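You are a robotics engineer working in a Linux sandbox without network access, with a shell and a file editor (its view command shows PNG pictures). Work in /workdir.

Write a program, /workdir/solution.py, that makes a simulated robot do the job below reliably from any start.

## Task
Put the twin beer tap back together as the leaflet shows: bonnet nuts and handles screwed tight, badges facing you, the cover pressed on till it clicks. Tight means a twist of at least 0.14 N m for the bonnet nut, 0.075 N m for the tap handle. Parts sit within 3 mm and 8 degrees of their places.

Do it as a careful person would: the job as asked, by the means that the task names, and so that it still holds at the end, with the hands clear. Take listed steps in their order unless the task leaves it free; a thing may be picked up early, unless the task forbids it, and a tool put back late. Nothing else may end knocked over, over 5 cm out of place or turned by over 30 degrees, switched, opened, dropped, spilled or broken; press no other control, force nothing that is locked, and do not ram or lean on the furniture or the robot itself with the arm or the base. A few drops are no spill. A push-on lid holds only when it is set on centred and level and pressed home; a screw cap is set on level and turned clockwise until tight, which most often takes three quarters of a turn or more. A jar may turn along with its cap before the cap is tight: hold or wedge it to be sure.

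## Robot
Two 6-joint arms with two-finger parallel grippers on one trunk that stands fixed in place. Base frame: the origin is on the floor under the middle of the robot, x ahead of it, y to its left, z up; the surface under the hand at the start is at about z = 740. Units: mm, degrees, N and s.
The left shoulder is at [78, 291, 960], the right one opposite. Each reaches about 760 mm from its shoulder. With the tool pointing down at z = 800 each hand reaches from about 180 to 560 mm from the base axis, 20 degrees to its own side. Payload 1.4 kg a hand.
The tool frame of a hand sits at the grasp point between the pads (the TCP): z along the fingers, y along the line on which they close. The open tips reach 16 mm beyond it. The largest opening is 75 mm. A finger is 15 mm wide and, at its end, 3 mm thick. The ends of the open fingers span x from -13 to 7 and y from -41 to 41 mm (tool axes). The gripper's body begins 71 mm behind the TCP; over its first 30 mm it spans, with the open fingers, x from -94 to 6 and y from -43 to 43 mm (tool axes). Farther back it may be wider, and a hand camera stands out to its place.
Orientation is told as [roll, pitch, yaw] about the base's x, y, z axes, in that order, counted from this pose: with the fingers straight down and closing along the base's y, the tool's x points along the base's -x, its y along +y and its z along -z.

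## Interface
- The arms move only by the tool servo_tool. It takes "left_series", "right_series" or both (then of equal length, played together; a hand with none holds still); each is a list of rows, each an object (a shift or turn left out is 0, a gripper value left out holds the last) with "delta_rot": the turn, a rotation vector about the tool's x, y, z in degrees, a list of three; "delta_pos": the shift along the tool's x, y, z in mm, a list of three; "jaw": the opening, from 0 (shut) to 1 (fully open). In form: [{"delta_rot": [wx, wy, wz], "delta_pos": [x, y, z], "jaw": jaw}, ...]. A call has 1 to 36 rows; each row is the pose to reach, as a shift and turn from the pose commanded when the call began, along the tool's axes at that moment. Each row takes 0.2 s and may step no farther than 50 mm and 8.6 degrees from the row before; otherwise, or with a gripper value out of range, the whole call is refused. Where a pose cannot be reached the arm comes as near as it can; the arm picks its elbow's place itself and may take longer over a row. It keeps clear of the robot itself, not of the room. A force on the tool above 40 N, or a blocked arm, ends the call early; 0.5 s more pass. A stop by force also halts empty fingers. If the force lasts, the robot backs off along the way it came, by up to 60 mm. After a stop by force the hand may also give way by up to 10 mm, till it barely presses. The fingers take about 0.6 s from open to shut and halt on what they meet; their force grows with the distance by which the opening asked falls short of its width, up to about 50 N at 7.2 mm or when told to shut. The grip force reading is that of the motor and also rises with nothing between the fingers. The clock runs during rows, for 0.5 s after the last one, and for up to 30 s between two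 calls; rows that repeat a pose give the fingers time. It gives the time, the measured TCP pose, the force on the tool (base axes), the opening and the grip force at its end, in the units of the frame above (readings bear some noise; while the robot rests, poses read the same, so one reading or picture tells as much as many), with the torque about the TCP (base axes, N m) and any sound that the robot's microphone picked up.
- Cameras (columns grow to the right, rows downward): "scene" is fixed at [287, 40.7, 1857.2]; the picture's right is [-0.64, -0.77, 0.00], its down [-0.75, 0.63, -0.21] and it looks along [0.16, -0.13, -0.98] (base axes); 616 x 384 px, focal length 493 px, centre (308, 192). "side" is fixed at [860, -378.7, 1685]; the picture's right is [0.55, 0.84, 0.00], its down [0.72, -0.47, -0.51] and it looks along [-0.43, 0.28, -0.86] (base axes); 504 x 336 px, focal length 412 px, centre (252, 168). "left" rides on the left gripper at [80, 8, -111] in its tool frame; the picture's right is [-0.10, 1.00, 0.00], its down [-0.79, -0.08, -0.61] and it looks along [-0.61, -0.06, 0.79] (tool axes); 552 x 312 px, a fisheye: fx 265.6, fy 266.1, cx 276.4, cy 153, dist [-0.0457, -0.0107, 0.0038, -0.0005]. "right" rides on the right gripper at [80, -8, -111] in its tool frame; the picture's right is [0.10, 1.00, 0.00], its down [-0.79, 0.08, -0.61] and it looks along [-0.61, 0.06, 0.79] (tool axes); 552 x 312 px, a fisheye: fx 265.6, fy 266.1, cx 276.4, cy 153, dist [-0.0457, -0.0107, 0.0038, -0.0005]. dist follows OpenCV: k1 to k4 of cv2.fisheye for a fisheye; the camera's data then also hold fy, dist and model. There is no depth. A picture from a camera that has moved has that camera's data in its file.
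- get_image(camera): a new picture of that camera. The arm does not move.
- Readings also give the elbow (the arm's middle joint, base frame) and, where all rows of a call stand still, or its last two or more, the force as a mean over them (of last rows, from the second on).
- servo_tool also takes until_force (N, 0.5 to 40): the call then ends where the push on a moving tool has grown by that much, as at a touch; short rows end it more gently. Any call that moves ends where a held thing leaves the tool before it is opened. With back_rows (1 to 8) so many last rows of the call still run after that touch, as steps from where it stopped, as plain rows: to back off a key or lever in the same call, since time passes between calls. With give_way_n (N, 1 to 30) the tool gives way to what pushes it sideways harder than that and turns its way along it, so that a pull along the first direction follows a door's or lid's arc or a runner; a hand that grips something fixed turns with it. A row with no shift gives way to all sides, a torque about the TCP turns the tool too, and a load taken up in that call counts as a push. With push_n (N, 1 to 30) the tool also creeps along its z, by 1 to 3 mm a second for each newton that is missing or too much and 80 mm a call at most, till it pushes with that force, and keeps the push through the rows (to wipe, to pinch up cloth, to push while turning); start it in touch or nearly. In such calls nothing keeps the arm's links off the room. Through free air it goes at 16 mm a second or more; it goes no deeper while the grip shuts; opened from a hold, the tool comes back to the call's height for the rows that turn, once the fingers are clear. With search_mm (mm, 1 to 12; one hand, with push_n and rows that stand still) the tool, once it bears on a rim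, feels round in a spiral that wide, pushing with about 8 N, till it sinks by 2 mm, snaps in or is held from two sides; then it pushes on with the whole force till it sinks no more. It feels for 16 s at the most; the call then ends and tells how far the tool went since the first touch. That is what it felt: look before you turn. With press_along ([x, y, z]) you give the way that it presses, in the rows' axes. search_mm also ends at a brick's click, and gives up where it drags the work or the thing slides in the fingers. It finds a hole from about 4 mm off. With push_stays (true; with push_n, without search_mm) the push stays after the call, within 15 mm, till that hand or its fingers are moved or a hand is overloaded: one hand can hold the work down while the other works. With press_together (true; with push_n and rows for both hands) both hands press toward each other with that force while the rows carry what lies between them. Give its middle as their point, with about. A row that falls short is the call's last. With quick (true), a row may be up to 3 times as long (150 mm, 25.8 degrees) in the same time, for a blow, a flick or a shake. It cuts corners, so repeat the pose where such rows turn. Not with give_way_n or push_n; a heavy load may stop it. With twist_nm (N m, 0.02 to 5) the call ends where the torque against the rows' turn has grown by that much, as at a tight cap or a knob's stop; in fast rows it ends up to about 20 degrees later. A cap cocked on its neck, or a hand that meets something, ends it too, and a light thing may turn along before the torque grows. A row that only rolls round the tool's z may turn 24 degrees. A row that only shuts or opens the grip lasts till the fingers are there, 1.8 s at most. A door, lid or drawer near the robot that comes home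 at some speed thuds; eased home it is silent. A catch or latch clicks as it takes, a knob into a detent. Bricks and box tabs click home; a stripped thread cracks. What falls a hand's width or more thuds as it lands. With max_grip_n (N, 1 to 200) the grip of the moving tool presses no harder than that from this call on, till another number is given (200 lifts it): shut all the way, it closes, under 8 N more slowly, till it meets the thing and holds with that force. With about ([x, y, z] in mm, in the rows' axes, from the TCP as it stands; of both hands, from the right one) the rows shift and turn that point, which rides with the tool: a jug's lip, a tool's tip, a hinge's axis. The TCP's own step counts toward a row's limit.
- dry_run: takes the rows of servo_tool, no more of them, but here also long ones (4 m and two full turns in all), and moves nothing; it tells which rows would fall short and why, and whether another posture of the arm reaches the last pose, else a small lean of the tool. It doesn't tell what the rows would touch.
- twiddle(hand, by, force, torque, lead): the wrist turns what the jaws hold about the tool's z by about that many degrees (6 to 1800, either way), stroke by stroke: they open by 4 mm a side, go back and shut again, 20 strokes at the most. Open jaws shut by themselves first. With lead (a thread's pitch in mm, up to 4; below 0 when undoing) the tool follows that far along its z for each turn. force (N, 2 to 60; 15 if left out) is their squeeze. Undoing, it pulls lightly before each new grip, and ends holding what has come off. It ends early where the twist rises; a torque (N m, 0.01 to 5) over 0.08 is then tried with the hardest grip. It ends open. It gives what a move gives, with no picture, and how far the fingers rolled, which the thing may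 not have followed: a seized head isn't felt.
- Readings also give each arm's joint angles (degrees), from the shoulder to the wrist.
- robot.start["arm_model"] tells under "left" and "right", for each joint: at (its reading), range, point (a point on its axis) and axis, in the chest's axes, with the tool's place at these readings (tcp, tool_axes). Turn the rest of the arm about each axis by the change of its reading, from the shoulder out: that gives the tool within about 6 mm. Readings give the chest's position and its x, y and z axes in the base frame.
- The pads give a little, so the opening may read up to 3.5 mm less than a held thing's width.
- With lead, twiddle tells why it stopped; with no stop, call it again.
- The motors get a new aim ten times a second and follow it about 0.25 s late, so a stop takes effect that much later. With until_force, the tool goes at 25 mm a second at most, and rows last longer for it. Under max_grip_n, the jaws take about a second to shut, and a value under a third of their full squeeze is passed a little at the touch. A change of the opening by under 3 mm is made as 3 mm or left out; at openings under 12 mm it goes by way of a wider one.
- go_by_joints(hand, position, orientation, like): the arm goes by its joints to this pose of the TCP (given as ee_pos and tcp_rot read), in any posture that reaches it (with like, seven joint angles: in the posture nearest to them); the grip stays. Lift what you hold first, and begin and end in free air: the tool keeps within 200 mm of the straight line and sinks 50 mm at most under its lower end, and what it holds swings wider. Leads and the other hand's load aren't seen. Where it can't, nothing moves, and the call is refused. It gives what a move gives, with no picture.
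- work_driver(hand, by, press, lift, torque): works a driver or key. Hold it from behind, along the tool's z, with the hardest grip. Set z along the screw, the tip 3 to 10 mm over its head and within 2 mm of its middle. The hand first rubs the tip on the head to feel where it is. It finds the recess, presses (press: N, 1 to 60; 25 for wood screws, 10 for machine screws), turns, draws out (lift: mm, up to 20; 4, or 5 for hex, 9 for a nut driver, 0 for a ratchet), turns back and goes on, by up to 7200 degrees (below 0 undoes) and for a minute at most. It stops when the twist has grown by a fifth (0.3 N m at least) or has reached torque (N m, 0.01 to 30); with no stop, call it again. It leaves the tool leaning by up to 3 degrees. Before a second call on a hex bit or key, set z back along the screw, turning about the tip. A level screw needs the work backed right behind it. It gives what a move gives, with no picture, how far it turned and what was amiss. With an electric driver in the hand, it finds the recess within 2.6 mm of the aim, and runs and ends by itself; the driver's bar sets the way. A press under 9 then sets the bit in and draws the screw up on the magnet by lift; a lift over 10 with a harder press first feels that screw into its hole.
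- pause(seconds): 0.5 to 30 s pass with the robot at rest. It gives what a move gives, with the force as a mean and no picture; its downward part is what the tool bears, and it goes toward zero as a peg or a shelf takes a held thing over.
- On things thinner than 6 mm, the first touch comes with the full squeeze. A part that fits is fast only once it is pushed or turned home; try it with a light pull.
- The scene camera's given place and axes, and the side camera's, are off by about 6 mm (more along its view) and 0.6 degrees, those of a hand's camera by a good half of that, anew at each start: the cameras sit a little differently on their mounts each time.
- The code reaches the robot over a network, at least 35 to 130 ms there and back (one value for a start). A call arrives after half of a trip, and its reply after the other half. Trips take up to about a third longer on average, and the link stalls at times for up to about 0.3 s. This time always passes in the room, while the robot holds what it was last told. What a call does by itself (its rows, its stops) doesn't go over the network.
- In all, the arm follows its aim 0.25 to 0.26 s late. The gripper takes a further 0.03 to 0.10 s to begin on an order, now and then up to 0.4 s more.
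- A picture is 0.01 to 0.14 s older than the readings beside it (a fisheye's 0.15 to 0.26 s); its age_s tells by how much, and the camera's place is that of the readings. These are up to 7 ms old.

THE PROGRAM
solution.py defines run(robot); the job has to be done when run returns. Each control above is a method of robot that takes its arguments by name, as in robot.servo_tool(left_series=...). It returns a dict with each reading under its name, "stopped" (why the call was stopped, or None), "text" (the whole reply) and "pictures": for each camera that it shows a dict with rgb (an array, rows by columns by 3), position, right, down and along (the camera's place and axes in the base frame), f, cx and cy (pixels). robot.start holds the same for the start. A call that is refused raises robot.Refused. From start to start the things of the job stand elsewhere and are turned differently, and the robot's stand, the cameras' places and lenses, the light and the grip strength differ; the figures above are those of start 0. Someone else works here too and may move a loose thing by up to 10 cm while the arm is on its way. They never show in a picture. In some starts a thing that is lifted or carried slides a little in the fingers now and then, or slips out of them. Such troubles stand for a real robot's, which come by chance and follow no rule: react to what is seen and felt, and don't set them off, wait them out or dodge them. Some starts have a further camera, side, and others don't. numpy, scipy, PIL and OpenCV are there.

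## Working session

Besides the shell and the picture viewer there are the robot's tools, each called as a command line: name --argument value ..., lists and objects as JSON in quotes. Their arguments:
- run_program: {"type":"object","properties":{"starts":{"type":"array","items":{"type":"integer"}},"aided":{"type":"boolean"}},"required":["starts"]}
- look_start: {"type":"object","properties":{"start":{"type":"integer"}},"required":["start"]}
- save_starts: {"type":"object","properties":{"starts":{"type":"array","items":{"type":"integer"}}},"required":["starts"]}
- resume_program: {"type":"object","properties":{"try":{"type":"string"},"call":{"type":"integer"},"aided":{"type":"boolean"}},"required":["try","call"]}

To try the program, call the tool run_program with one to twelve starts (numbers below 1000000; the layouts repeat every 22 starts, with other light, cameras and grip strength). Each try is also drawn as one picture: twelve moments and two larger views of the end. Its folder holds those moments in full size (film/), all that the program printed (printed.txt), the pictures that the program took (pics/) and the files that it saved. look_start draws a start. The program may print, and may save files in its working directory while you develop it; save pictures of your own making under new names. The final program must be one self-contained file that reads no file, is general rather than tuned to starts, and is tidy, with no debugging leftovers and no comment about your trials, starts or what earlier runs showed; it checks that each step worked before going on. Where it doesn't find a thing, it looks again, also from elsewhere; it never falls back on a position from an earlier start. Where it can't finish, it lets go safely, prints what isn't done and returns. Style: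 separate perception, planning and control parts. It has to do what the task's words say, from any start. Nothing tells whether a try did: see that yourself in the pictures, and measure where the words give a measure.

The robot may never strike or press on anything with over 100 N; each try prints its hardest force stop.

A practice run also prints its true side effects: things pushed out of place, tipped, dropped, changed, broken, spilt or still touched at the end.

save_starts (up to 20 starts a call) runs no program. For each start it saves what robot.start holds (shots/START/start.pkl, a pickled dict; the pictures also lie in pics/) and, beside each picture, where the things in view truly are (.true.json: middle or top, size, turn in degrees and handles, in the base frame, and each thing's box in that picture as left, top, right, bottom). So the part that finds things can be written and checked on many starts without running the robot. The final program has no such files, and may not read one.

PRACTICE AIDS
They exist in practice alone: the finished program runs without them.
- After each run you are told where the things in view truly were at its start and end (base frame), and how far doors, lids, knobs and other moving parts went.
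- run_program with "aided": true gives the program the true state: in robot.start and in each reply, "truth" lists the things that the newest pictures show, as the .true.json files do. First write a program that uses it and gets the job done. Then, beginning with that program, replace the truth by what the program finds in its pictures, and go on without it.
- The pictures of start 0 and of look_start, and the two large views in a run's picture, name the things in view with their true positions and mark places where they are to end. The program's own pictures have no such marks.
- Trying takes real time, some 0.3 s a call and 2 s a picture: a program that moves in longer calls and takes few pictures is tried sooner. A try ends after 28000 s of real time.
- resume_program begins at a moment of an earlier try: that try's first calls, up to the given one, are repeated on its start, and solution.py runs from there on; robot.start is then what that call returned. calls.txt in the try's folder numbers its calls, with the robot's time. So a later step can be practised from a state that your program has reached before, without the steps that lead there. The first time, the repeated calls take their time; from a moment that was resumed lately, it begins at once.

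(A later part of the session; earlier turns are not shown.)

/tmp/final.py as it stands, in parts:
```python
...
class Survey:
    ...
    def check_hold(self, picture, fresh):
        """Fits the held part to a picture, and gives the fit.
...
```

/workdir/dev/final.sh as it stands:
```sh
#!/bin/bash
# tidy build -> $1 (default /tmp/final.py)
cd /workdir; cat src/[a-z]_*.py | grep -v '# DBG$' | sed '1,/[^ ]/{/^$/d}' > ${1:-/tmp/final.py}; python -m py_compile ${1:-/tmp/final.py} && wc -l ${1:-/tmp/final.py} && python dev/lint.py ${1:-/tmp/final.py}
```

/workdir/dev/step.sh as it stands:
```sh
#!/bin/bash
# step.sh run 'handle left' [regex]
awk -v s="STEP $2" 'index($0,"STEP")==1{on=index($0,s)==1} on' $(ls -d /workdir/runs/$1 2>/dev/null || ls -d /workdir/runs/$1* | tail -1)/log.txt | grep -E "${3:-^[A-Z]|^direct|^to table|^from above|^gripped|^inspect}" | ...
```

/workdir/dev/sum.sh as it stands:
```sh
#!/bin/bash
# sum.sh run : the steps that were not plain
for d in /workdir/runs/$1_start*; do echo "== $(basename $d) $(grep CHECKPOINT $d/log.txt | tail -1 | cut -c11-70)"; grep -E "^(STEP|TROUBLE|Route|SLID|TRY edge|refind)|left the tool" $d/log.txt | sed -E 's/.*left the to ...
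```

run_program --starts '[27,36,37,38,39,41,42,44]' --aided true

```text
start 27: the program ran to its end; ended at 1454 s after 772 calls; force stops 0; side effects: none; picture: runs/068_start27/film.png
truly, at the start (base frame, mm): seat ring middle [346.0, -180.0, 746.0], turned -101.0 degrees; ball lever middle [575.0, 172.0, 788.0], turned -73.0 degrees; friction ring middle [643.0, 62.0, 749.0], turned -100.0 degrees; beer badge middle [597.0, 100.0, 783.0], turned -73.0 degrees; seat ring middle [524.0, -241.0, 746.0], turned -74.0 degrees; ball lever middle [403.0, -386.0, 788.0], turned -64.0 degrees; friction ring middle [636.0, -259.0, 744.0], turned -69.0 degrees; water badge middle [370.0, -318.0, 783.0], turned -64.0 degrees; bonnet nut middle [340.0, -40.0, 757.0], turned -28.0 degrees; tap handle middle [469.0, 293.0, 751.0], turned 108.0 degrees; bonnet nut middle [401.0, -495.0, 767.0], turned -153.0 degrees; tap handle middle [569.0, -233.0, 756.0], turned -78.0 degrees; manifold cover middle [423.0, -132.0, 747.0], turned 10.0 degrees; parts board middle [367.0, -403.0, 759.0], turned -64.0 degrees
truly, at the end (base frame, mm): seat ring middle [457.0, -40.0, 839.0], turned -118.0 degrees; ball lever middle [456.0, -40.0, 855.0], turned -90.0 degrees; friction ring middle [457.0, -41.0, 858.0], turned -95.0 degrees; beer badge middle [532.0, -41.0, 861.0], turned -89.0 degrees; ball lever middle [457.0, -180.0, 855.0], turned -91.0 degrees; friction ring middle [457.0, -181.0, 858.0], turned -62.0 degrees; water badge middle [532.0, -180.0, 861.0], turned -91.0 degrees; bonnet nut middle [457.0, -40.0, 849.0], turned -40.0 degrees; tap handle middle [456.0, -40.0, 922.0], turned 31.0 degrees; bonnet nut middle [457.0, -180.0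, 849.0], turned -102.0 degrees; tap handle middle [457.0, -180.0, 922.0], turned 62.0 degrees; manifold cover middle [532.0, -110.0, 843.0], turned 50.0 degrees; parts board middle [367.0, -403.0, 759.0], turned -64.0 degrees; parts board middle [536.0, 160.0, 759.0], turned -73.0 degrees

start 36: the program ran to its end; ended at 1747 s after 940 calls; force stops 0; side effects: none; picture: runs/068_start36/film.png
truly, at the start (base frame, mm): seat ring middle [431.0, 256.0, 750.0], turned -150.0 degrees; ball lever middle [466.0, 127.0, 788.0], turned -96.0 degrees; friction ring middle [545.0, 161.0, 744.0], turned -12.0 degrees; beer badge middle [458.0, 53.0, 783.0], turned -96.0 degrees; seat ring middle [320.0, -161.0, 746.0], turned 142.0 degrees; ball lever middle [487.0, -425.0, 788.0], turned -90.0 degrees; friction ring middle [550.0, -350.0, 744.0], turned 7.0 degrees; water badge middle [487.0, -350.0, 783.0], turned -90.0 degrees; bonnet nut middle [404.0, 292.0, 757.0], turned 10.0 degrees; tap handle middle [297.0, -1.0, 751.0], turned -10.0 degrees; bonnet nut middle [316.0, -259.0, 757.0], turned -87.0 degrees; tap handle middle [377.0, -507.0, 760.0], turned 82.0 degrees; manifold cover middle [231.0, -374.0, 747.0], turned 6.0 degrees; parts board middle [426.0, 132.0, 759.0], turned -96.0 degrees; parts board middle [447.0, -425.0, 759.0], turned -90.0 degrees
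truly, at the end (base frame, mm): ball lever middle [456.0, -91.0, 855.0], turned -90.0 degrees; friction ring middle [457.0, -91.0, 858.0], turned -36.0 degrees; beer badge middle [532.0, -90.0, 861.0], turned -89.0 degrees; seat ring middle [457.0, -91.0, 839.0], turned 121.0 degrees; ball lever middle [457.0, -230.0, 855.0], turned -90.0 degrees; friction ring middle [456.0, -231.0, 858.0], turned 78.0 degrees; water badge middle [532.0, -230.0, 861.0], turned -91.0 degrees; bonnet nut middle [457.0, -90.0, 849.0], turned -156.0 degrees; tap handle middle [456.0, -91.0, 922.0], turned -136.0 degrees; bonnet nut middle [457.0, -230.0, 849.0], turned -117.0 degrees; tap handle middle [457.0, -230.0, 922.0], turned 161.0 degrees; manifold cover middle [532.0, -160.0, 843.0], turned -164.0 degrees; parts board middle [447.0, -425.0, 759.0], turned -90.0 degrees; parts board middle [426.0, 123.0, 759.0], turned -96.0 degrees

start 37: the program ran to its end; ended at 1451 s after 843 calls; force stops 0; side effects: none; picture: runs/068_start37/film.png
truly, at the start (base frame, mm): seat ring middle [434.0, 162.0, 746.0], turned 79.0 degrees; ball lever middle [537.0, 305.0, 788.0], turned -90.0 degrees; friction ring middle [499.0, 41.0, 744.0], turned 21.0 degrees; beer badge middle [537.0, 230.0, 783.0], turned -90.0 degrees; seat ring middle [330.0, -381.0, 746.0], turned 20.0 degrees; ball lever middle [620.0, -244.0, 788.0], turned -72.0 degrees; friction ring middle [555.0, -161.0, 754.0], turned 125.0 degrees; water badge middle [596.0, -173.0, 783.0], turned -72.0 degrees; bonnet nut middle [333.0, 343.0, 757.0], turned -1.0 degrees; tap handle middle [543.0, 175.0, 750.0], turned 84.0 degrees; bonnet nut middle [314.0, -101.0, 757.0], turned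 -14.0 degrees; tap handle middle [575.0, -212.0, 761.0], turned 6.0 degrees; manifold cover middle [412.0, 54.0, 747.0], turned -57.0 degrees; parts board middle [497.0, 305.0, 759.0], turned -90.0 degrees; parts board middle [582.0, -257.0, 759.0], turned -72.0 degrees
truly, at the end (base frame, mm): ball lever middle [507.0, 110.0, 855.0], turned -91.0 degrees; friction ring middle [507.0, 109.0, 858.0], turned -2.0 degrees; beer badge middle [582.0, 110.0, 861.0], turned -90.0 degrees; seat ring middle [507.0, -30.0, 839.0], turned 93.0 degrees; ball lever middle [506.0, -31.0, 855.0], turned -91.0 degrees; water badge middle [582.0, -30.0, 861.0], turned -91.0 degrees; bonnet nut middle [507.0, 110.0, 849.0], turned -63.0 degrees; tap handle middle [507.0, 110.0, 922.0], turned -94.0 degrees; bonnet nut middle [507.0, -30.0, 849.0], turned -44.0 degrees; tap handle middle [506.0, -31.0, 922.0], turned -48.0 degrees; manifold cover middle [582.0, 40.0, 843.0], turned -88.0 degrees; parts board middle [497.0, 305.0, 759.0], turned -90.0 degrees; parts board middle [582.0, -257.0, 759.0], turned -72.0 degrees

start 38: the program ran to its end; ended at 1437 s after 804 calls; force stops 1, the hardest at 47 N; side effects: none; picture: runs/068_start38/film.png
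truly, at the start (base frame, mm): seat ring middle [485.0, 421.0, 746.0], turned -161.0 degrees; ball lever middle [481.0, 229.0, 788.0], turned -80.0 degrees; friction ring middle [330.0, -59.0, 744.0], turned -147.0 degrees; beer badge middle [494.0, 155.0, 783.0], turned -80.0 degrees; seat ring middle [700.0, -410.0, 746.0], turned 56.0 degrees; ball lever middle [593.0, -298.0, 788.0], turned -76.0 degrees; friction ring middle [314.0, -376.0, 744.0], turned 59.0 degrees; water badge middle [574.0, -226.0, 783.0], turned -76.0 degrees; bonnet nut middle [435.0, 59.0, 757.0], turned -164.0 degrees; tap handle middle [421.0, 290.0, 761.0], turned -103.0 degrees; bonnet nut middle [411.0, -266.0, 757.0], turned 52.0 degrees; tap handle middle [646.0, -394.0, 760.0], turned 176.0 degrees; manifold cover middle [276.0, 12.0, 747.0], turned 40.0 degrees; parts board middle [441.0, 222.0, 759.0], turned -80.0 degrees
truly, at the end (base frame, mm): ball lever middle [456.0, 9.0, 855.0], turned -90.0 degrees; beer badge middle [533.0, 9.0, 861.0], turned -90.0 degrees; ball lever middle [457.0, -130.0, 855.0], turned -91.0 degrees; friction ring middle [457.0, -130.0, 858.0], turned 126.0 degrees; water badge middle [532.0, -130.0, 861.0], turned -90.0 degrees; bonnet nut middle [457.0, 10.0, 849.0], turned 158.0 degrees; tap handle middle [456.0, 9.0, 922.0], turned 121.0 degrees; bonnet nut middle [457.0, -130.0, 849.0], turned 65.0 degrees; tap handle middle [457.0, -130.0, 922.0], turned -150.0 degrees; manifold cover middle [532.0, -60.0, 843.0], turned -10.0 degrees; parts board middle [441.0, 222.0, 759.0], turned -80.0 degrees; parts board middle [554.0, -308.0, 759.0], turned -76.0 degrees

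start 39: the program ran to its end; ended at 2400 s after 1325 calls; force stops 0; side effects: none; picture: runs/068_start39/film.png
truly, at the start (base frame, mm): seat ring middle [464.0, -22.0, 746.0], turned -114.0 degrees; ball lever middle [488.0, 296.0, 788.0], turned -69.0 degrees; friction ring middle [434.0, -67.0, 744.0], turned -23.0 degrees; beer badge middle [515.0, 226.0, 783.0], turned -69.0 degrees; seat ring middle [548.0, 99.0, 752.0], turned 27.0 degrees; ball lever middle [535.0, -318.0, 788.0], turned -88.0 degrees; friction ring middle [544.0, -161.0, 744.0], turned 154.0 degrees; water badge middle [532.0, -243.0, 783.0], turned -88.0 degrees; bonnet nut middle [367.0, 177.0, 757.0], turned 100.0 degrees; tap handle middle [624.0, 203.0, 751.0], turned -23.0 degrees; bonnet nut middle [504.0, -428.0, 767.0], turned -10.0 degrees; tap handle middle [475.0, -292.0, 761.0], turned 63.0 degrees; manifold cover middle [367.0, -46.0, 747.0], turned -139.0 degrees; parts board middle [450.0, 282.0, 759.0], turned -69.0 degrees; parts board middle [495.0, -319.0, 759.0], turned -88.0 degrees
truly, at the end (base frame, mm): seat ring middle [507.0, 60.0, 839.0], turned -103.0 degrees; ball lever middle [488.0, 296.0, 788.0], turned -69.0 degrees; friction ring middle [434.0, -67.0, 744.0], turned -23.0 degrees; beer badge middle [515.0, 226.0, 783.0], turned -69.0 degrees; seat ring middle [548.0, 99.0, 752.0], turned 27.0 degrees; ball lever middle [535.0, -318.0, 788.0], turned -88.0 degrees; friction ring middle [544.0, -161.0, 744.0], turned 154.0 degrees; water badge middle [532.0, -243.0, 783.0], turned -88.0 degrees; bonnet nut middle [367.0, 177.0, 757.0], turned 100.0 degrees; tap handle middle [590.0, 133.0, 750.0], turned 35.0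 degrees; bonnet nut middle [504.0, -428.0, 767.0], turned -10.0 degrees; tap handle middle [319.0, -71.0, 751.0], turned 150.0 degrees; manifold cover middle [582.0, -10.0, 843.0], turned -149.0 degrees; parts board middle [450.0, 282.0, 759.0], turned -69.0 degrees; parts board middle [495.0, -319.0, 759.0], turned -88.0 degrees
Stopped: the seat ring could not be brought to its place.
Not done: right seat ring, left ball lever, right ball lever, left friction ring, right friction ring, left bonnet nut, right bonnet nut, left handle, right handle, left badge, right badge.

start 41: the program ran to its end; ended at 1376 s after 793 calls; force stops 0; side effects: none; picture: runs/068_start41/film.png
truly, at the start (base frame, mm): seat ring middle [393.0, 218.0, 749.0], turned 95.0 degrees; ball lever middle [527.0, 144.0, 788.0], turned -90.0 degrees; friction ring middle [597.0, 49.0, 744.0], turned -56.0 degrees; beer badge middle [528.0, 69.0, 783.0], turned -90.0 degrees; seat ring middle [542.0, -483.0, 756.0], turned -48.0 degrees; ball lever middle [560.0, -399.0, 788.0], turned -89.0 degrees; friction ring middle [401.0, -229.0, 744.0], turned 143.0 degrees; water badge middle [558.0, -324.0, 783.0], turned -89.0 degrees; bonnet nut middle [448.0, 116.0, 767.0], turned 32.0 degrees; tap handle middle [340.0, 67.0, 751.0], turned -116.0 degrees; bonnet nut middle [667.0, -289.0, 757.0], turned 84.0 degrees; tap handle middle [475.0, -418.0, 761.0], turned 132.0 degrees; manifold cover middle [312.0, -312.0, 747.0], turned -112.0 degrees; parts board middle [487.0, 144.0, 759.0], turned -90.0 degrees; parts board middle [520.0, -400.0, 759.0], turned -89.0 degrees
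truly, at the end (base frame, mm): ball lever middle [507.0, -41.0, 855.0], turned -90.0 degrees; beer badge middle [580.0, -40.0, 861.0], turned -89.0 degrees; seat ring middle [507.0, -180.0, 839.0], turned -32.0 degrees; ball lever middle [506.0, -180.0, 855.0], turned -91.0 degrees; friction ring middle [507.0, -180.0, 858.0], turned 133.0 degrees; water badge middle [582.0, -180.0, 861.0], turned -91.0 degrees; bonnet nut middle [507.0, -40.0, 849.0], turned 22.0 degrees; tap handle middle [507.0, -41.0, 922.0], turned 164.0 degrees; bonnet nut middle [507.0, -180.0, 849.0], turned 117.0 degrees; tap handle middle [506.0, -180.0, 922.0], turned -177.0 degrees; manifold cover middle [582.0, -110.0, 843.0], turned -143.0 degrees; parts board middle [487.0, 144.0, 759.0], turned -89.0 degrees; parts board middle [520.0, -400.0, 759.0], turned -89.0 degrees

start 42: the program ran to its end; ended at 1314 s after 722 calls; force stops 0; side effects: none; picture: runs/068_start42/film.png
truly, at the start (base frame, mm): seat ring middle [479.0, 88.0, 746.0], turned 164.0 degrees; ball lever middle [557.0, 244.0, 788.0], turned -87.0 degrees; friction ring middle [419.0, 54.0, 744.0], turned 58.0 degrees; beer badge middle [561.0, 169.0, 783.0], turned -87.0 degrees; seat ring middle [444.0, -159.0, 746.0], turned -66.0 degrees; ball lever middle [475.0, -373.0, 788.0], turned -112.0 degrees; friction ring middle [352.0, -414.0, 754.0], turned 173.0 degrees; water badge middle [503.0, -303.0, 783.0], turned -112.0 degrees; bonnet nut middle [294.0, -37.0, 757.0], turned -41.0 degrees; tap handle middle [528.0, 377.0, 757.0], turned 18.0 degrees; bonnet nut middle [478.0, -263.0, 767.0], turned -101.0 degrees; tap handle middle [326.0, -502.0, 751.0], turned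 -159.0 degrees; manifold cover middle [424.0, -45.0, 747.0], turned -63.0 degrees; parts board middle [517.0, 241.0, 759.0], turned -87.0 degrees; parts board middle [438.0, -358.0, 759.0], turned -112.0 degrees
truly, at the end (base frame, mm): ball lever middle [456.0, 10.0, 855.0], turned -92.0 degrees; beer badge middle [532.0, 9.0, 861.0], turned -90.0 degrees; seat ring middle [457.0, -130.0, 839.0], turned -121.0 degrees; ball lever middle [456.0, -130.0, 855.0], turned -92.0 degrees; friction ring middle [457.0, -131.0, 858.0], turned -147.0 degrees; water badge middle [532.0, -130.0, 861.0], turned -91.0 degrees; bonnet nut middle [457.0, 10.0, 849.0], turned -12.0 degrees; tap handle middle [456.0, 10.0, 922.0], turned 71.0 degrees; bonnet nut middle [457.0, -130.0, 849.0], turned -71.0 degrees; tap handle middle [456.0, -130.0, 922.0], turned -168.0 degrees; manifold cover middle [532.0, -60.0, 843.0], turned -74.0 degrees; parts board middle [438.0, -358.0, 759.0], turned -112.0 degrees; parts board middle [517.0, 241.0, 759.0], turned -87.0 degrees

start 44: the program ran to its end; ended at 1528 s after 839 calls; force stops 0; side effects: none; picture: runs/068_start44/film.png
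truly, at the start (base frame, mm): seat ring middle [669.0, 201.0, 746.0], turned -77.0 degrees; ball lever middle [547.0, 189.0, 788.0], turned -85.0 degrees; friction ring middle [512.0, -75.0, 744.0], turned -126.0 degrees; beer badge middle [553.0, 114.0, 783.0], turned -85.0 degrees; seat ring middle [540.0, -192.0, 749.0], turned 3.0 degrees; ball lever middle [542.0, -339.0, 788.0], turned -89.0 degrees; friction ring middle [329.0, -373.0, 744.0], turned -37.0 degrees; water badge middle [540.0, -264.0, 783.0], turned -89.0 degrees; bonnet nut middle [431.0, -10.0, 757.0], turned -172.0 degrees; tap handle middle [455.0, 322.0, 755.0], turned 47.0 degrees; bonnet nut middle [366.0, -233.0, 757.0], turned 152.0 degrees; tap handle middle [508.0, -372.0, 761.0], turned 179.0 degrees; manifold cover middle [438.0, -75.0, 747.0], turned -50.0 degrees; parts board middle [502.0, -340.0, 759.0], turned -89.0 degrees; parts board middle [507.0, 186.0, 759.0], turned -85.0 degrees
truly, at the end (base frame, mm): ball lever middle [506.0, 10.0, 855.0], turned -92.0 degrees; beer badge middle [582.0, 9.0, 861.0], turned -89.0 degrees; ball lever middle [506.0, -130.0, 855.0], turned -92.0 degrees; friction ring middle [507.0, -131.0, 858.0], turned 27.0 degrees; water badge middle [583.0, -130.0, 861.0], turned -90.0 degrees; bonnet nut middle [507.0, -130.0, 849.0], turned 178.0 degrees; tap handle middle [506.0, 10.0, 922.0], turned 159.0 degrees; bonnet nut middle [507.0, 10.0, 849.0], turned 163.0 degrees; tap handle middle [506.0, -130.0, 922.0], turned -160.0 degrees; manifold cover middle [582.0, -60.0, 843.0], turned -61.0 degrees; parts board middle [502.0, -340.0, 759.0], turned -89.0 degrees; parts board middle [507.0, 185.0, 759.0], turned -85.0 degrees
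```

```bash
cd /workdir
dev/sum.sh 068 420
```

```text
== 068_start27  0 call 771 real 1130 cpu 153 rss 452
seat ring left: seat fit 0.83 right 11 10 [-187 -70 6] 1 | e | e | e | 
seat ring right: seat rest 10.05 right 20 20 [-8 -132 6] 1 | S | seat fit 0.63 right 0 0 [-252 136 6] 0 | e | e | e | 
friction ring left: fric rest 6.89 left 34 30 [110 172 10] 33 | fric fit 1.9 left 29 60 [-160 185 10] 89 | e | 
== 068_start36  0 call 939 real 1330 cpu 225 rss 450
seat ring left: seat rest 4 left 15 40 [-101 417 10] 90 | !the fingers missed the seat ring | seat fit 0.69 right 10 10 [-212 -1 6] 0 | e | e | e | 
seat ring right: bonn rest 3.96 left 14 14 [-131 457 17] 89 | seat fit 1.75 right 50 50 [-110 415 16] 0 | !the seat ring is no longer where it was | seat fit 1.83 left 50 50 [-110 415 15] 0 | !the seat ring is no longer where it was | seat fit 1.88 left 50 50 [-110 415 15] 0 | !the seat ring is no longer where it was | seat fit 1.93 left 50 50 [-110 415 15] 0 | !the seat ring is no longer where it was | seat fit 2.06
== 068_start37  0 call 842 real 1184 cpu 168 rss 455
cover left: cove fit 1.25 left 40 40 [-170 14 7] 0 | !the cover is no longer where it was | cove fit 1.35 right 40 40 [-236 83 7] 0 | e | 
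handle left: hand drag 4.61 left 24 24 [-40 136 10] 87 | hand rest 3.07 left 23 20 [27 125 10] 87 | hand fit 0.71 right 8 80 [-270 -11 10] 88 | e | 
badge right: badg fit 1.47 right 28 28 [14 -213 44] 0 | e | e | e | refind [0.75 0.71] | 
== 068_start38  0 call 803 real 1164 cpu 166 rss 450
seat ring right: seat rest 4.03 right 41 40 [168 -350 6] 1 | seat fit 0.6 right 10 10 [-182 -476 6] 1 | e | e | 
bonnet nut left: bonn fit 1.29 left 40 40 [-98 119 18] 1 | DROP | !the left hand was stopped on its way | bonn fit 2.17 left 31 30 [-141 91 17] 1 | refind [0.65 0.62] | 
handle right: hand fit 2.29 right 31 80 [115 -334 19] 87 | e | !the right hand was stopped on its way | refind [0.77 0.74] | 
== 068_start39  11 call 113 real 177 cpu 30 rss 452
seat ring right: seat fit 2.55 left 32 70 [57 245 12] 39 | !the left hand met something | seat rest 4.34 left 29 10 [31 248 13] 51 | !the fingers missed the seat ring | seat fit 2.75 left 19 70 [5 254 13] 52 | !the fingers missed the seat ring | seat rest 4.21 left 28 10 [-12 253 12] 59 | !the fingers missed the seat ring | seat rest 4.55 left 45 10 [50 238 12] 38 | !the fingers missed the seat ring | seat fit 2.58 l
== 068_start41  0 call 792 real 1110 cpu 145 rss 450
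seat ring left: seat fit 2.71 left 39 50 [-189 328 9] 91 | e | e | e | 
badge right: badg fit 1.21 right 28 28 [-24 -214 44] 0 | e | e | e | refind [0.7 0.66] | 
== 068_start42  0 call 721 real 1060 cpu 147 rss 450
cover left: cove fit 1.08 right 30 30 [-108 15 7] 0 | e | e | e | 
== 068_start44  0 call 838 real 1221 cpu 200 rss 450
seat ring right: seat rest 4.94 right 0 0 [-43 -132 9] 90 | seat fit 2.36 left 29 60 [-284 44 9] 89 | e | 
friction ring left: fric drag 2.56 right 49 49 [-70 -15 4] 0 | fric fit 1.19 left 30 30 [-116 -16 4] 0 | e | 
bonnet nut left: bonn inf [-430 -120 17] 90 | !no hand can take the bonnet nut from where it lies | bonn fit 1.08 right 30 30 [-216 -173 17] 1 | refind [0.6 0.58] | 
badge right: badg fit 1.19 right 28 28 [-42 -204 44] 0 | e | refind [0.71 0.69] | !the badge sits askew | badg fit 1.79 right 47 44 [-3 -70 120] 6 | e | refind [0.8 0.76] | 
```

```bash
cd /workdir && grep ^stock runs/068_start39/log.txt | cut -c1-700 | head -3; dev/step.sh 068_start39 'seat ring right' '^(TROUBLE|Route|inspect|gripped|stock|T )' 110 | head -50; sed -n '75,240p' src/e_parts.py
```

```text
stock [('ball', 489, 295, 788, 1.0), ('badg', 516, 224, 783, 1.0), ('ball', 535, -317, 788, 1.0), ('badg', 532, -242, 783, 1.0), ('hand', 627, 202, 750, 0.9), ('seat', 465, -20, 745, 0.97), ('fric', 435, -69, 744, 0.91), ('fric', 546, -161, 744, 0.9), ('bonn', 504, -428, 767, 0.85), ('bonn', 369, 173, 756, 0.82), ('cove', 367, -43, 747, 0.75), ('hand', 604, 35, 767, 0.67), ('bonn', 457, -312, 766, 0.69), ('bonn', 370, -53, 756, 0.57), ('cove', 375, 172, 756, 0.58), ('seat', 160, -281, 748, 0.66), ('bonn', 166, 51, 764, 0.62), ('cove', 548, 84, 752, 0.63), ('seat', 493, -259, 758, 0.61)]
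stock [('ball', 489, 295, 788, 1.0), ('badg', 516, 224, 783, 1.0), ('ball', 535, -317, 788, 1.0), ('badg', 532, -242, 783, 1.0), ('fric', 435, -68, 744, 0.88), ('fric', 546, -161, 744, 0.9), ('bonn', 504, -428, 767, 0.85), ('bonn', 369, 173, 756, 0.82), ('hand', 604, 35, 767, 0.67), ('cove', 375, 172, 756, 0.58), ('hand', 475, -292, 760, 0.75), ('bonn', 166, 51, 764, 0.62), ('cove', 548, 84, 752, 0.63), ('seat', 616, 237, 750, 0.74), ('seat', 158, -38, 748, 0.61)]
stock [('ball', 489, 295, 788, 1.0), ('badg', 516, 224, 783, 1.0), ('ball', 535, -317, 788, 1.0), ('badg', 532, -242, 783, 1.0), ('fric', 435, -68, 744, 0.88), ('fric', 546, -161, 744, 0.9), ('bonn', 504, -428, 767, 0.85), ('bonn', 369, 173, 756, 0.82), ('hand', 604, 35, 767, 0.67), ('cove', 375, 172, 756, 0.58), ('hand', 475, -292, 760, 0.75), ('bonn', 166, 51, 764, 0.62), ('cove', 548, 84, 752, 0.63), ('seat', 590, 243, 748, 0.76), ('seat', 157, -38, 748, 0.61)]
inspect seat ring [165.81,-285.45,750.02] 71.8 0.28
inspect seat ring [493.98,-259.82,759.43] 53.96 0.65
inspect seat ring [641.1,233.65,752.34] 38.84 0.75
Route seat fit 2.55 ('left',32,70) [57.0,245.0,12.0] 39
T 18 - fit 0.83 off [129.0,315.1,-85.3] tilt 38 F [-2,0,0] true -87.2 t0 e-t [93,134,0]
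T 19 - fit 0.83 off [129.2,314.9,-85.7] tilt 37 F [1,0,0] true -87.2 t0 e-t [93,134,0]
TROUBLE seat ring right the left hand met something
stock [('ball',489,295,788,1.0),('badg',516,224,783,1.0),('ball',535,-317,788,1.0),('badg',532,-242,783,1.0),(
inspect seat ring [614.55,237.61,752.65] 51.11 0.7
Route seat rest 4.34 ('left',29,10) [31.0,248.0,13.0] 51
T 20 - fit 0.81 off [276.6,188.8,-0.0] tilt 49 F [3,-1,0] true -2.9 t0 e-t [66,139,1]
T 21 - fit 0.54 off [278.2,188.6,-1.9] tilt 49 F [2,0,1] true -2.9 t0 e-t [68,139,-1]
gripped 0.0 17.8
TROUBLE seat ring right the fingers missed the seat ring
stock [('ball',489,295,788,1.0),('badg',516,224,783,1.0),('ball',535,-317,788,1.0),('badg',532,-242,783,1.0),(
inspect seat ring [588.44,243.18,752.68] 51.68 0.81
Route seat fit 2.75 ('left',19,70) [5.0,254.0,13.0] 52
T 22 - fit 0.79 off [75.7,324.4,-83.6] tilt 52 F [-6,0,1] true -87.2 t0 e-t [41,144,1]
T 23 - fit 0.82 off [75.8,324.3,-83.9] tilt 51 F [-5,0,1] true -87.2 t0 e-t [41,144,1]
gripped 0.0 17.8
TROUBLE seat ring right the fingers missed the seat ring
stock [('ball',489,295,788,1.0),('badg',516,224,783,1.0),('ball',535,-317,788,1.0),('badg',532,-242,783,1.0),(
inspect seat ring [570.99,242.86,752.03] 58.62 0.76
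Route seat rest 4.21 ('left',28,10) [-12.0,253.0,12.0] 59
T 24 - fit 0.67 off [233.2,192.2,-0.8] tilt 53 F [5,0,0] true -2.9 t0 e-t [23,143,0]
T 25 - fit 0.51 off [233.7,191.8,-1.2] tilt 52 F [1,1,2] true -2.9 t0 e-t [23,143,-1]
gripped 0.0 17.8
TROUBLE seat ring right the fingers missed the seat ring
stock [('ball',489,295,788,1.0),('badg',516,224,783,1.0),('ball',535,-317,788,1.0),('badg',532,-242,783,1.0),(
inspect seat ring [633.34,227.69,752.16] 38.28 0.75
Route seat rest 4.55 ('left',45,10) [50.0,238.0,12.0] 38
T 26 - fit 0.78 off [296.5,179.3,-1.7] tilt 36 F [3,0,1] true -2.9 t0 e-t [85,130,0]
T 27 - fit 0.50 off [298.1,180.2,-3.0] tilt 36 F [0,0,0] true -2.9 t0 e-t [87,131,-1]
gripped 0.0 17.8
TROUBLE seat ring right the fingers missed the seat ring
stock [('ball',489,295,788,1.0),('badg',516,224,783,1.0),('ball',535,-317,788,1.0),('badg',532,-242,783,1.0),(
inspect seat ring [616.49,214.36,751.34] 50.5 0.74
Route seat fit 2.58 ('left',28,70) [33.0,225.0,11.0] 50
T 28 - fit 0.66 off [104.7,292.8,-85.5] tilt 51 F [8,-1,-1] true -87.2 t0 e-t [69,115,-1]
T 29 - fit 0.68 off [104.4,293.3,-85.9] tilt 50 F [-3,0,1] true -87.2 t0 e-t [69,115,-1]
gripped 0.0 17.8
TROUBLE seat ring right the fingers missed the seat ring
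stock [('ball',489,295,788,1.0),('badg',516,224,783,1.0),('ball',535,-317,788,1.0),('badg',532,-242,783,1.0),(
inspect seat ring [666.32,204.01,749.12] 67.58 0.48
inspect seat ring [136.66,-39.19,748.9] 90.0 0.04
inspect seat ring [531.1,-116.73,754.39] 89.32 0.48
inspect seat ring [635.52,30.81,752.96] 47.41 0.35
inspect seat ring [163.01,499.15,749.94] 64.66 0.26
stock [('ball',489,295,788,1.0),('badg',516,224,783,1.0),('ball',535,-317,788,1.0),('badg',532,-242,783,1.0),(
inspect seat ring [617.76,198.31,748.9] 90.0 0.0
def match_poses(kind, sights, middles, axes):
    """How much more, from -1 to 1, the pictures show a part's colour within each pose's outline than round it."""
    frames = frames_along(axes).transpose(0, 2, 1).astype(np.float32)
    points, normals = middles[:, None].astype(np.float32) + kind.points @ frames, kind.normals @ frames
    sums = np.zeros((2, len(middles), 2))
    for sight in sights:
        picture, evidence = sight.picture, sight.evidence(kind.colour)
        view = unit(picture.camera.p - middles)
        facing = np.einsum("nmi,ni->nm", normals, view.astype(np.float32))
        skyward = 2 * facing * normals[..., 2] > view[:, 2:] + 0.1
        shares = np.maximum(facing, 0) * kind.areas * np.where(kind.looks == MIRROR, np.where(skyward, 1, -0.5), kind.looks)
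        shares /= np.maximum(shares, 0).sum(1, keepdims=True) + 1e-6
        seen = look_up(evidence, picture.pixels(points))
        sideways = unit(np.cross(axes, view) + 1e-6)
        ways = circle(12)[:, :2] @ np.stack([sideways, np.cross(view, sideways)], 1)
        along = np.einsum("nki,ni->nk", ways, axes)[..., None]
        ends = np.where(np.abs(along) < 1e-3, 0, np.sign(along)) * axes[:, None] * kind.height / 2
        rim = unit(ways - along * axes[:, None]) * kind.radius + ways * (2 + 1.5 / picture.scale_at(middles[0]))
        halo = look_up(evidence, picture.pixels(middles[:, None] + ends + rim))
        worth = picture.clarity(middles[0])
        sums[0] += worth * np.einsum("nm,nmi->ni", np.maximum(shares, 0), seen)
        sums[1] += worth * (np.einsum("nm,nmi->ni", np.maximum(-shares, 0), seen) + halo.mean(1))
    inside, outside = sums[..., 0] / (sums[..., 1] + 0.07)
    return (inside - outside) / 2


def colour_share(part, pictures):
    """How much of the outside of a part has its colour, as far as the pictures have a free view of that place."""
    kind, coloured, seen = part.kind, 0.0, 1e-6
    for picture in pictures:
        uv = picture.pixels(part.surface)
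        facing = np.maximum(kind.normals @ part.pose.R.T @ unit(picture.camera.p - part.middle), 0)
        weights = facing * kind.areas * (kind.looks == OWN) * look_up(picture.free, uv)
        coloured, seen = coloured + weights @ look_up(picture.colour(kind.colour), uv), seen + weights.sum()
    return coloured / seen


def rest_poses(kind, survey, tries):
    """The middles and axes of a part set down as in each (x, y, tilt, bearing)."""
    tilt, bearing = np.radians(tries[:, 2:4]).T
    axes = np.stack([np.sin(tilt) * np.cos(bearing), np.sin(tilt) * np.sin(bearing), np.cos(tilt)], 1)
    outline = np.concatenate([circle(8) * kind.radius_at(z) + UP * (z - kind.height / 2)
                              for z in np.linspace(0, kind.height, 2 + int(kind.height // 25))])
    points = tries[:, None, :3] * [1, 1, 0] + outline @ frames_along(axes).transpose(0, 2, 1)
    return np.column_stack([tries[:, :2], (survey.ground(points) - points[..., 2]).max(1)]), axes


def resting_tilts(kind):
    """The tilts at which a part lies still by itself, and the range in which it may lean on something."""
    if kind is HANDLE:
        return [87.0], (70, 104)
    if kind is COVER:
        return [0.0], (8, 35)
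    return [0.0, 90.0], (10, 75 if kind.height < 20 else 110)


def guess_poses(kind, sights, survey, near, spread, count=500):
    """For each way of resting, the part near a point that best matches the pictures; the best one first."""
    sights = sorted(sights, key=lambda sight: -sight.worth(near, kind.colour))[:4]
    random, found = np.random.default_rng(0), []
    still, leaning_range = resting_tilts(kind)
    for low, high in [(tilt, tilt) for tilt in still] + [leaning_range]:
        size = count if high else count // 3
        tries = np.column_stack([near[:2] + random.normal(0, spread, (size, 2)), random.uniform(low, high, size),
                                 random.uniform(0, 360, size)])
        for scale in (1.0, 0.5, 0.25, None):
            middles, axes = rest_poses(kind, survey, tries)
            scores = match_poses(kind, sights, middles, axes)
            order = np.argsort(-scores)
            if scale is None or scores[order[0]] < 0.2:
                break
            best = tries[order[:10]]
            turned = best + [0, 0, 0, 180]
            steps = random.normal(0, scale, (size // 30 * 10, 4)) * [0.4 * spread, 0.4 * spread, 10, 15]
            tries = np.concatenate([best, turned, best.repeat(size // 30, 0) + steps])
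            tries[:, 2] = np.clip(tries[:, 2], low, high)
        frame = frames_along(axes[order[:1]])[0]
        pose = Pose(middles[order[0]] - frame[:, 2] * kind.height / 2, frame)
        found.append(Part(kind, pose, scores[order[0]] - (0.05 if low < high else 0.0)))
    return sorted(found, key=lambda part: -part.match)


def colour_spots(sights, survey, kind, limit):
    """Points where the pictures agree on a patch of a part's colour, no wider than the part, with mat or wood round it."""
    xs, ys = np.arange(110.0, 900, 4), np.arange(-780.0, 780, 4)
    points = np.array(grid(xs, ys, 0)).reshape(len(xs), len(ys), 3)
    points[..., 2] = survey.ground(points) + (28 if kind is NUT else 8)
    total = backing = weights = 0
    for sight in sights:
        picture = sight.picture
        uv, worth = picture.pixels(points), np.minimum(picture.clarity(points), 1.0)
        seen = look_up(sight.evidence(kind.colour), uv)
        total, weights = total + worth * seen[..., 0], weights + worth * seen[..., 1]
        backing = backing + worth * seen[..., 1] * look_up(picture.colour("mat") + picture.colour("wood"), uv)
    agreed = cv2.morphologyEx(np.float32(total / (weights + 0.15)), cv2.MORPH_CLOSE, np.ones((3, 3)))
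    agreed = cv2.GaussianBlur(agreed, (0, 0), 1.0)
    wider = cv2.getStructuringElement(cv2.MORPH_ELLIPSE, (2 * round(kind.radius / 4) + 5,) * 2)
    on_table_top = cv2.blur(backing, (21, 21)) > 0.3 * cv2.blur(weights, (21, 21))
    on_table_top &= Solids(survey.solids() + stand(0)).distance(points.reshape(-1, 3)).reshape(agreed.shape) > 0
    on_table_top &= np.hypot(points[..., 0] - shoulder("left")[0], np.abs(points[..., 1]) - shoulder("left")[1]) < 780
    scores = np.where(on_table_top & (agreed > 0), agreed - cv2.morphologyEx(agreed, cv2.MORPH_OPEN, wider), 0)
    spots = []
    while len(spots) < limit and scores.max() > 0.1:
        i, j = np.unravel_index(np.argmax(scores), scores.shape)
        spots.append(points[i, j])
        scores[max(i - 5, 0):i + 6, max(j - 5, 0):j + 6] = 0
    return spots


def overlap(a, b):
    """Whether two guesses claim the same place."""
    return min(Solids(a.solids()).distance([b.middle])[0], Solids(b.solids()).distance([a.middle])[0]) < 4


def find_parts(sights, survey, kinds, limit=14):
    """Likely places of parts of these kinds, the best first; of two that match alike, the larger."""
    guesses = [guess_poses(kind, sights, survey, spot, kind.spread, 300)[0]
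               for kind in kinds for spot in colour_spots(sights, survey, kind, limit)]
    return sorted((guess for guess in guesses if guess.match > 0.3),
                  key=lambda part: -part.match - 0.001 * (part.kind.height + part.kind.radius))


def fit_part(part, sights, survey):
    """The part moved so that its edges lie on those in the pictures, with a match that also counts the edges."""
    kind, pictures, blockers = part.kind, [sight.picture for sight in sights], Solids(survey.solids())
    middle, lift = Pose(part.middle, part.pose.R), Pose((0, 0, -kind.height / 2))
    still = min(abs(part.tilt - tilt) for tilt in resting_tilts(kind)[0] + [180]) < 0.1

    def pose_at(x):
        return middle.shifted(x[:3]) @ Pose(R=rotation([x[3], x[4], 0])) @ lift

    def poses_of(x):
        return [(picture.camera @ Pose(R=rotation([*x[5 + 2 * k:7 + 2 * k], 0]))).inv @ pose_at(x)
                for k, picture in enumerate(pictures)]

    def outlines_of(x, poses):
        found = []
        for picture, seen in zip(pictures, poses):
            points, tangents = kind.shape.edges(seen, np.zeros(3))
            keep = ~blockers.hide(pose_at(x)(points), picture.camera.p, 1.0)
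            found.append(Outline(picture, points[keep], tangents[keep], seen))
        return found

    turns = [12, 12] if not still else [1, 1] if abs(part.pose.axis[2]) > 0.9 else [1.5, 12]
    prior = information_of([4, 4, 0.4 if still else 3], turns, [0.3, 0.3] * len(pictures))
    problem = poses_of, outlines_of, np.zeros(len(prior))
    x, _, support = fit_edges(*problem, prior, (2.5, 2, 1.4, 1, 0.8), search_edges(*problem, np.linalg.inv(prior), 0.2))
    fitted = Part(kind, pose_at(x))
    colour = match_poses(kind, sights, fitted.middle[None], fitted.pose.axis[None])[0]
    oddness = (0.0 if still else 0.03 if fitted.propped(blockers) else 0.09) + 0.04 * (fitted.tilt > 105)
    fitted.match, fitted.still = (colour + share_of(support)) / 2 - oddness, still
    fitted.detail = (round(float(colour), 2), round(share_of(support), 2))  # DBG
    return fitted


def measure_part(kind, near, sights, survey):
    """The part of this kind near a point that fits close pictures best."""
    guesses = guess_poses(kind, sights, survey, near, kind.spread)
    if kind is NUT:
        guesses += [guess.flipped() for guess in guesses if guess.tilt > 45 or guess.tilt < 1]
    fits = [fit_part(guess, sights, survey) for guess in guesses if guess.match > 0.2]
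    dbg("measure", kind.name, [(round(f.tilt), round(heading(f.pose.axis)), *f.detail) for f in fits])  # DBG
    return max(fits, key=lambda part: part.match, default=guesses[0])
```

```bash
cd /workdir; wc -l src/*.py; ls runs | tail -10
```

```text
   329 src/a_geometry.py
   157 src/b_models.py
   258 src/c_fit.py
   410 src/d_survey.py
   237 src/e_parts.py
   147 src/m_paths.py
   345 src/n_grasps.py
   182 src/p_arm.py
   224 src/q_cell.py
   283 src/r_carry.py
   126 src/s_fasten.py
   166 src/t_job.py
    20 src/z_run.py
  2884 total
066_start34
067_start29
068_start27
068_start36
068_start37
068_start38
068_start39
068_start41
068_start42
068_start44
```

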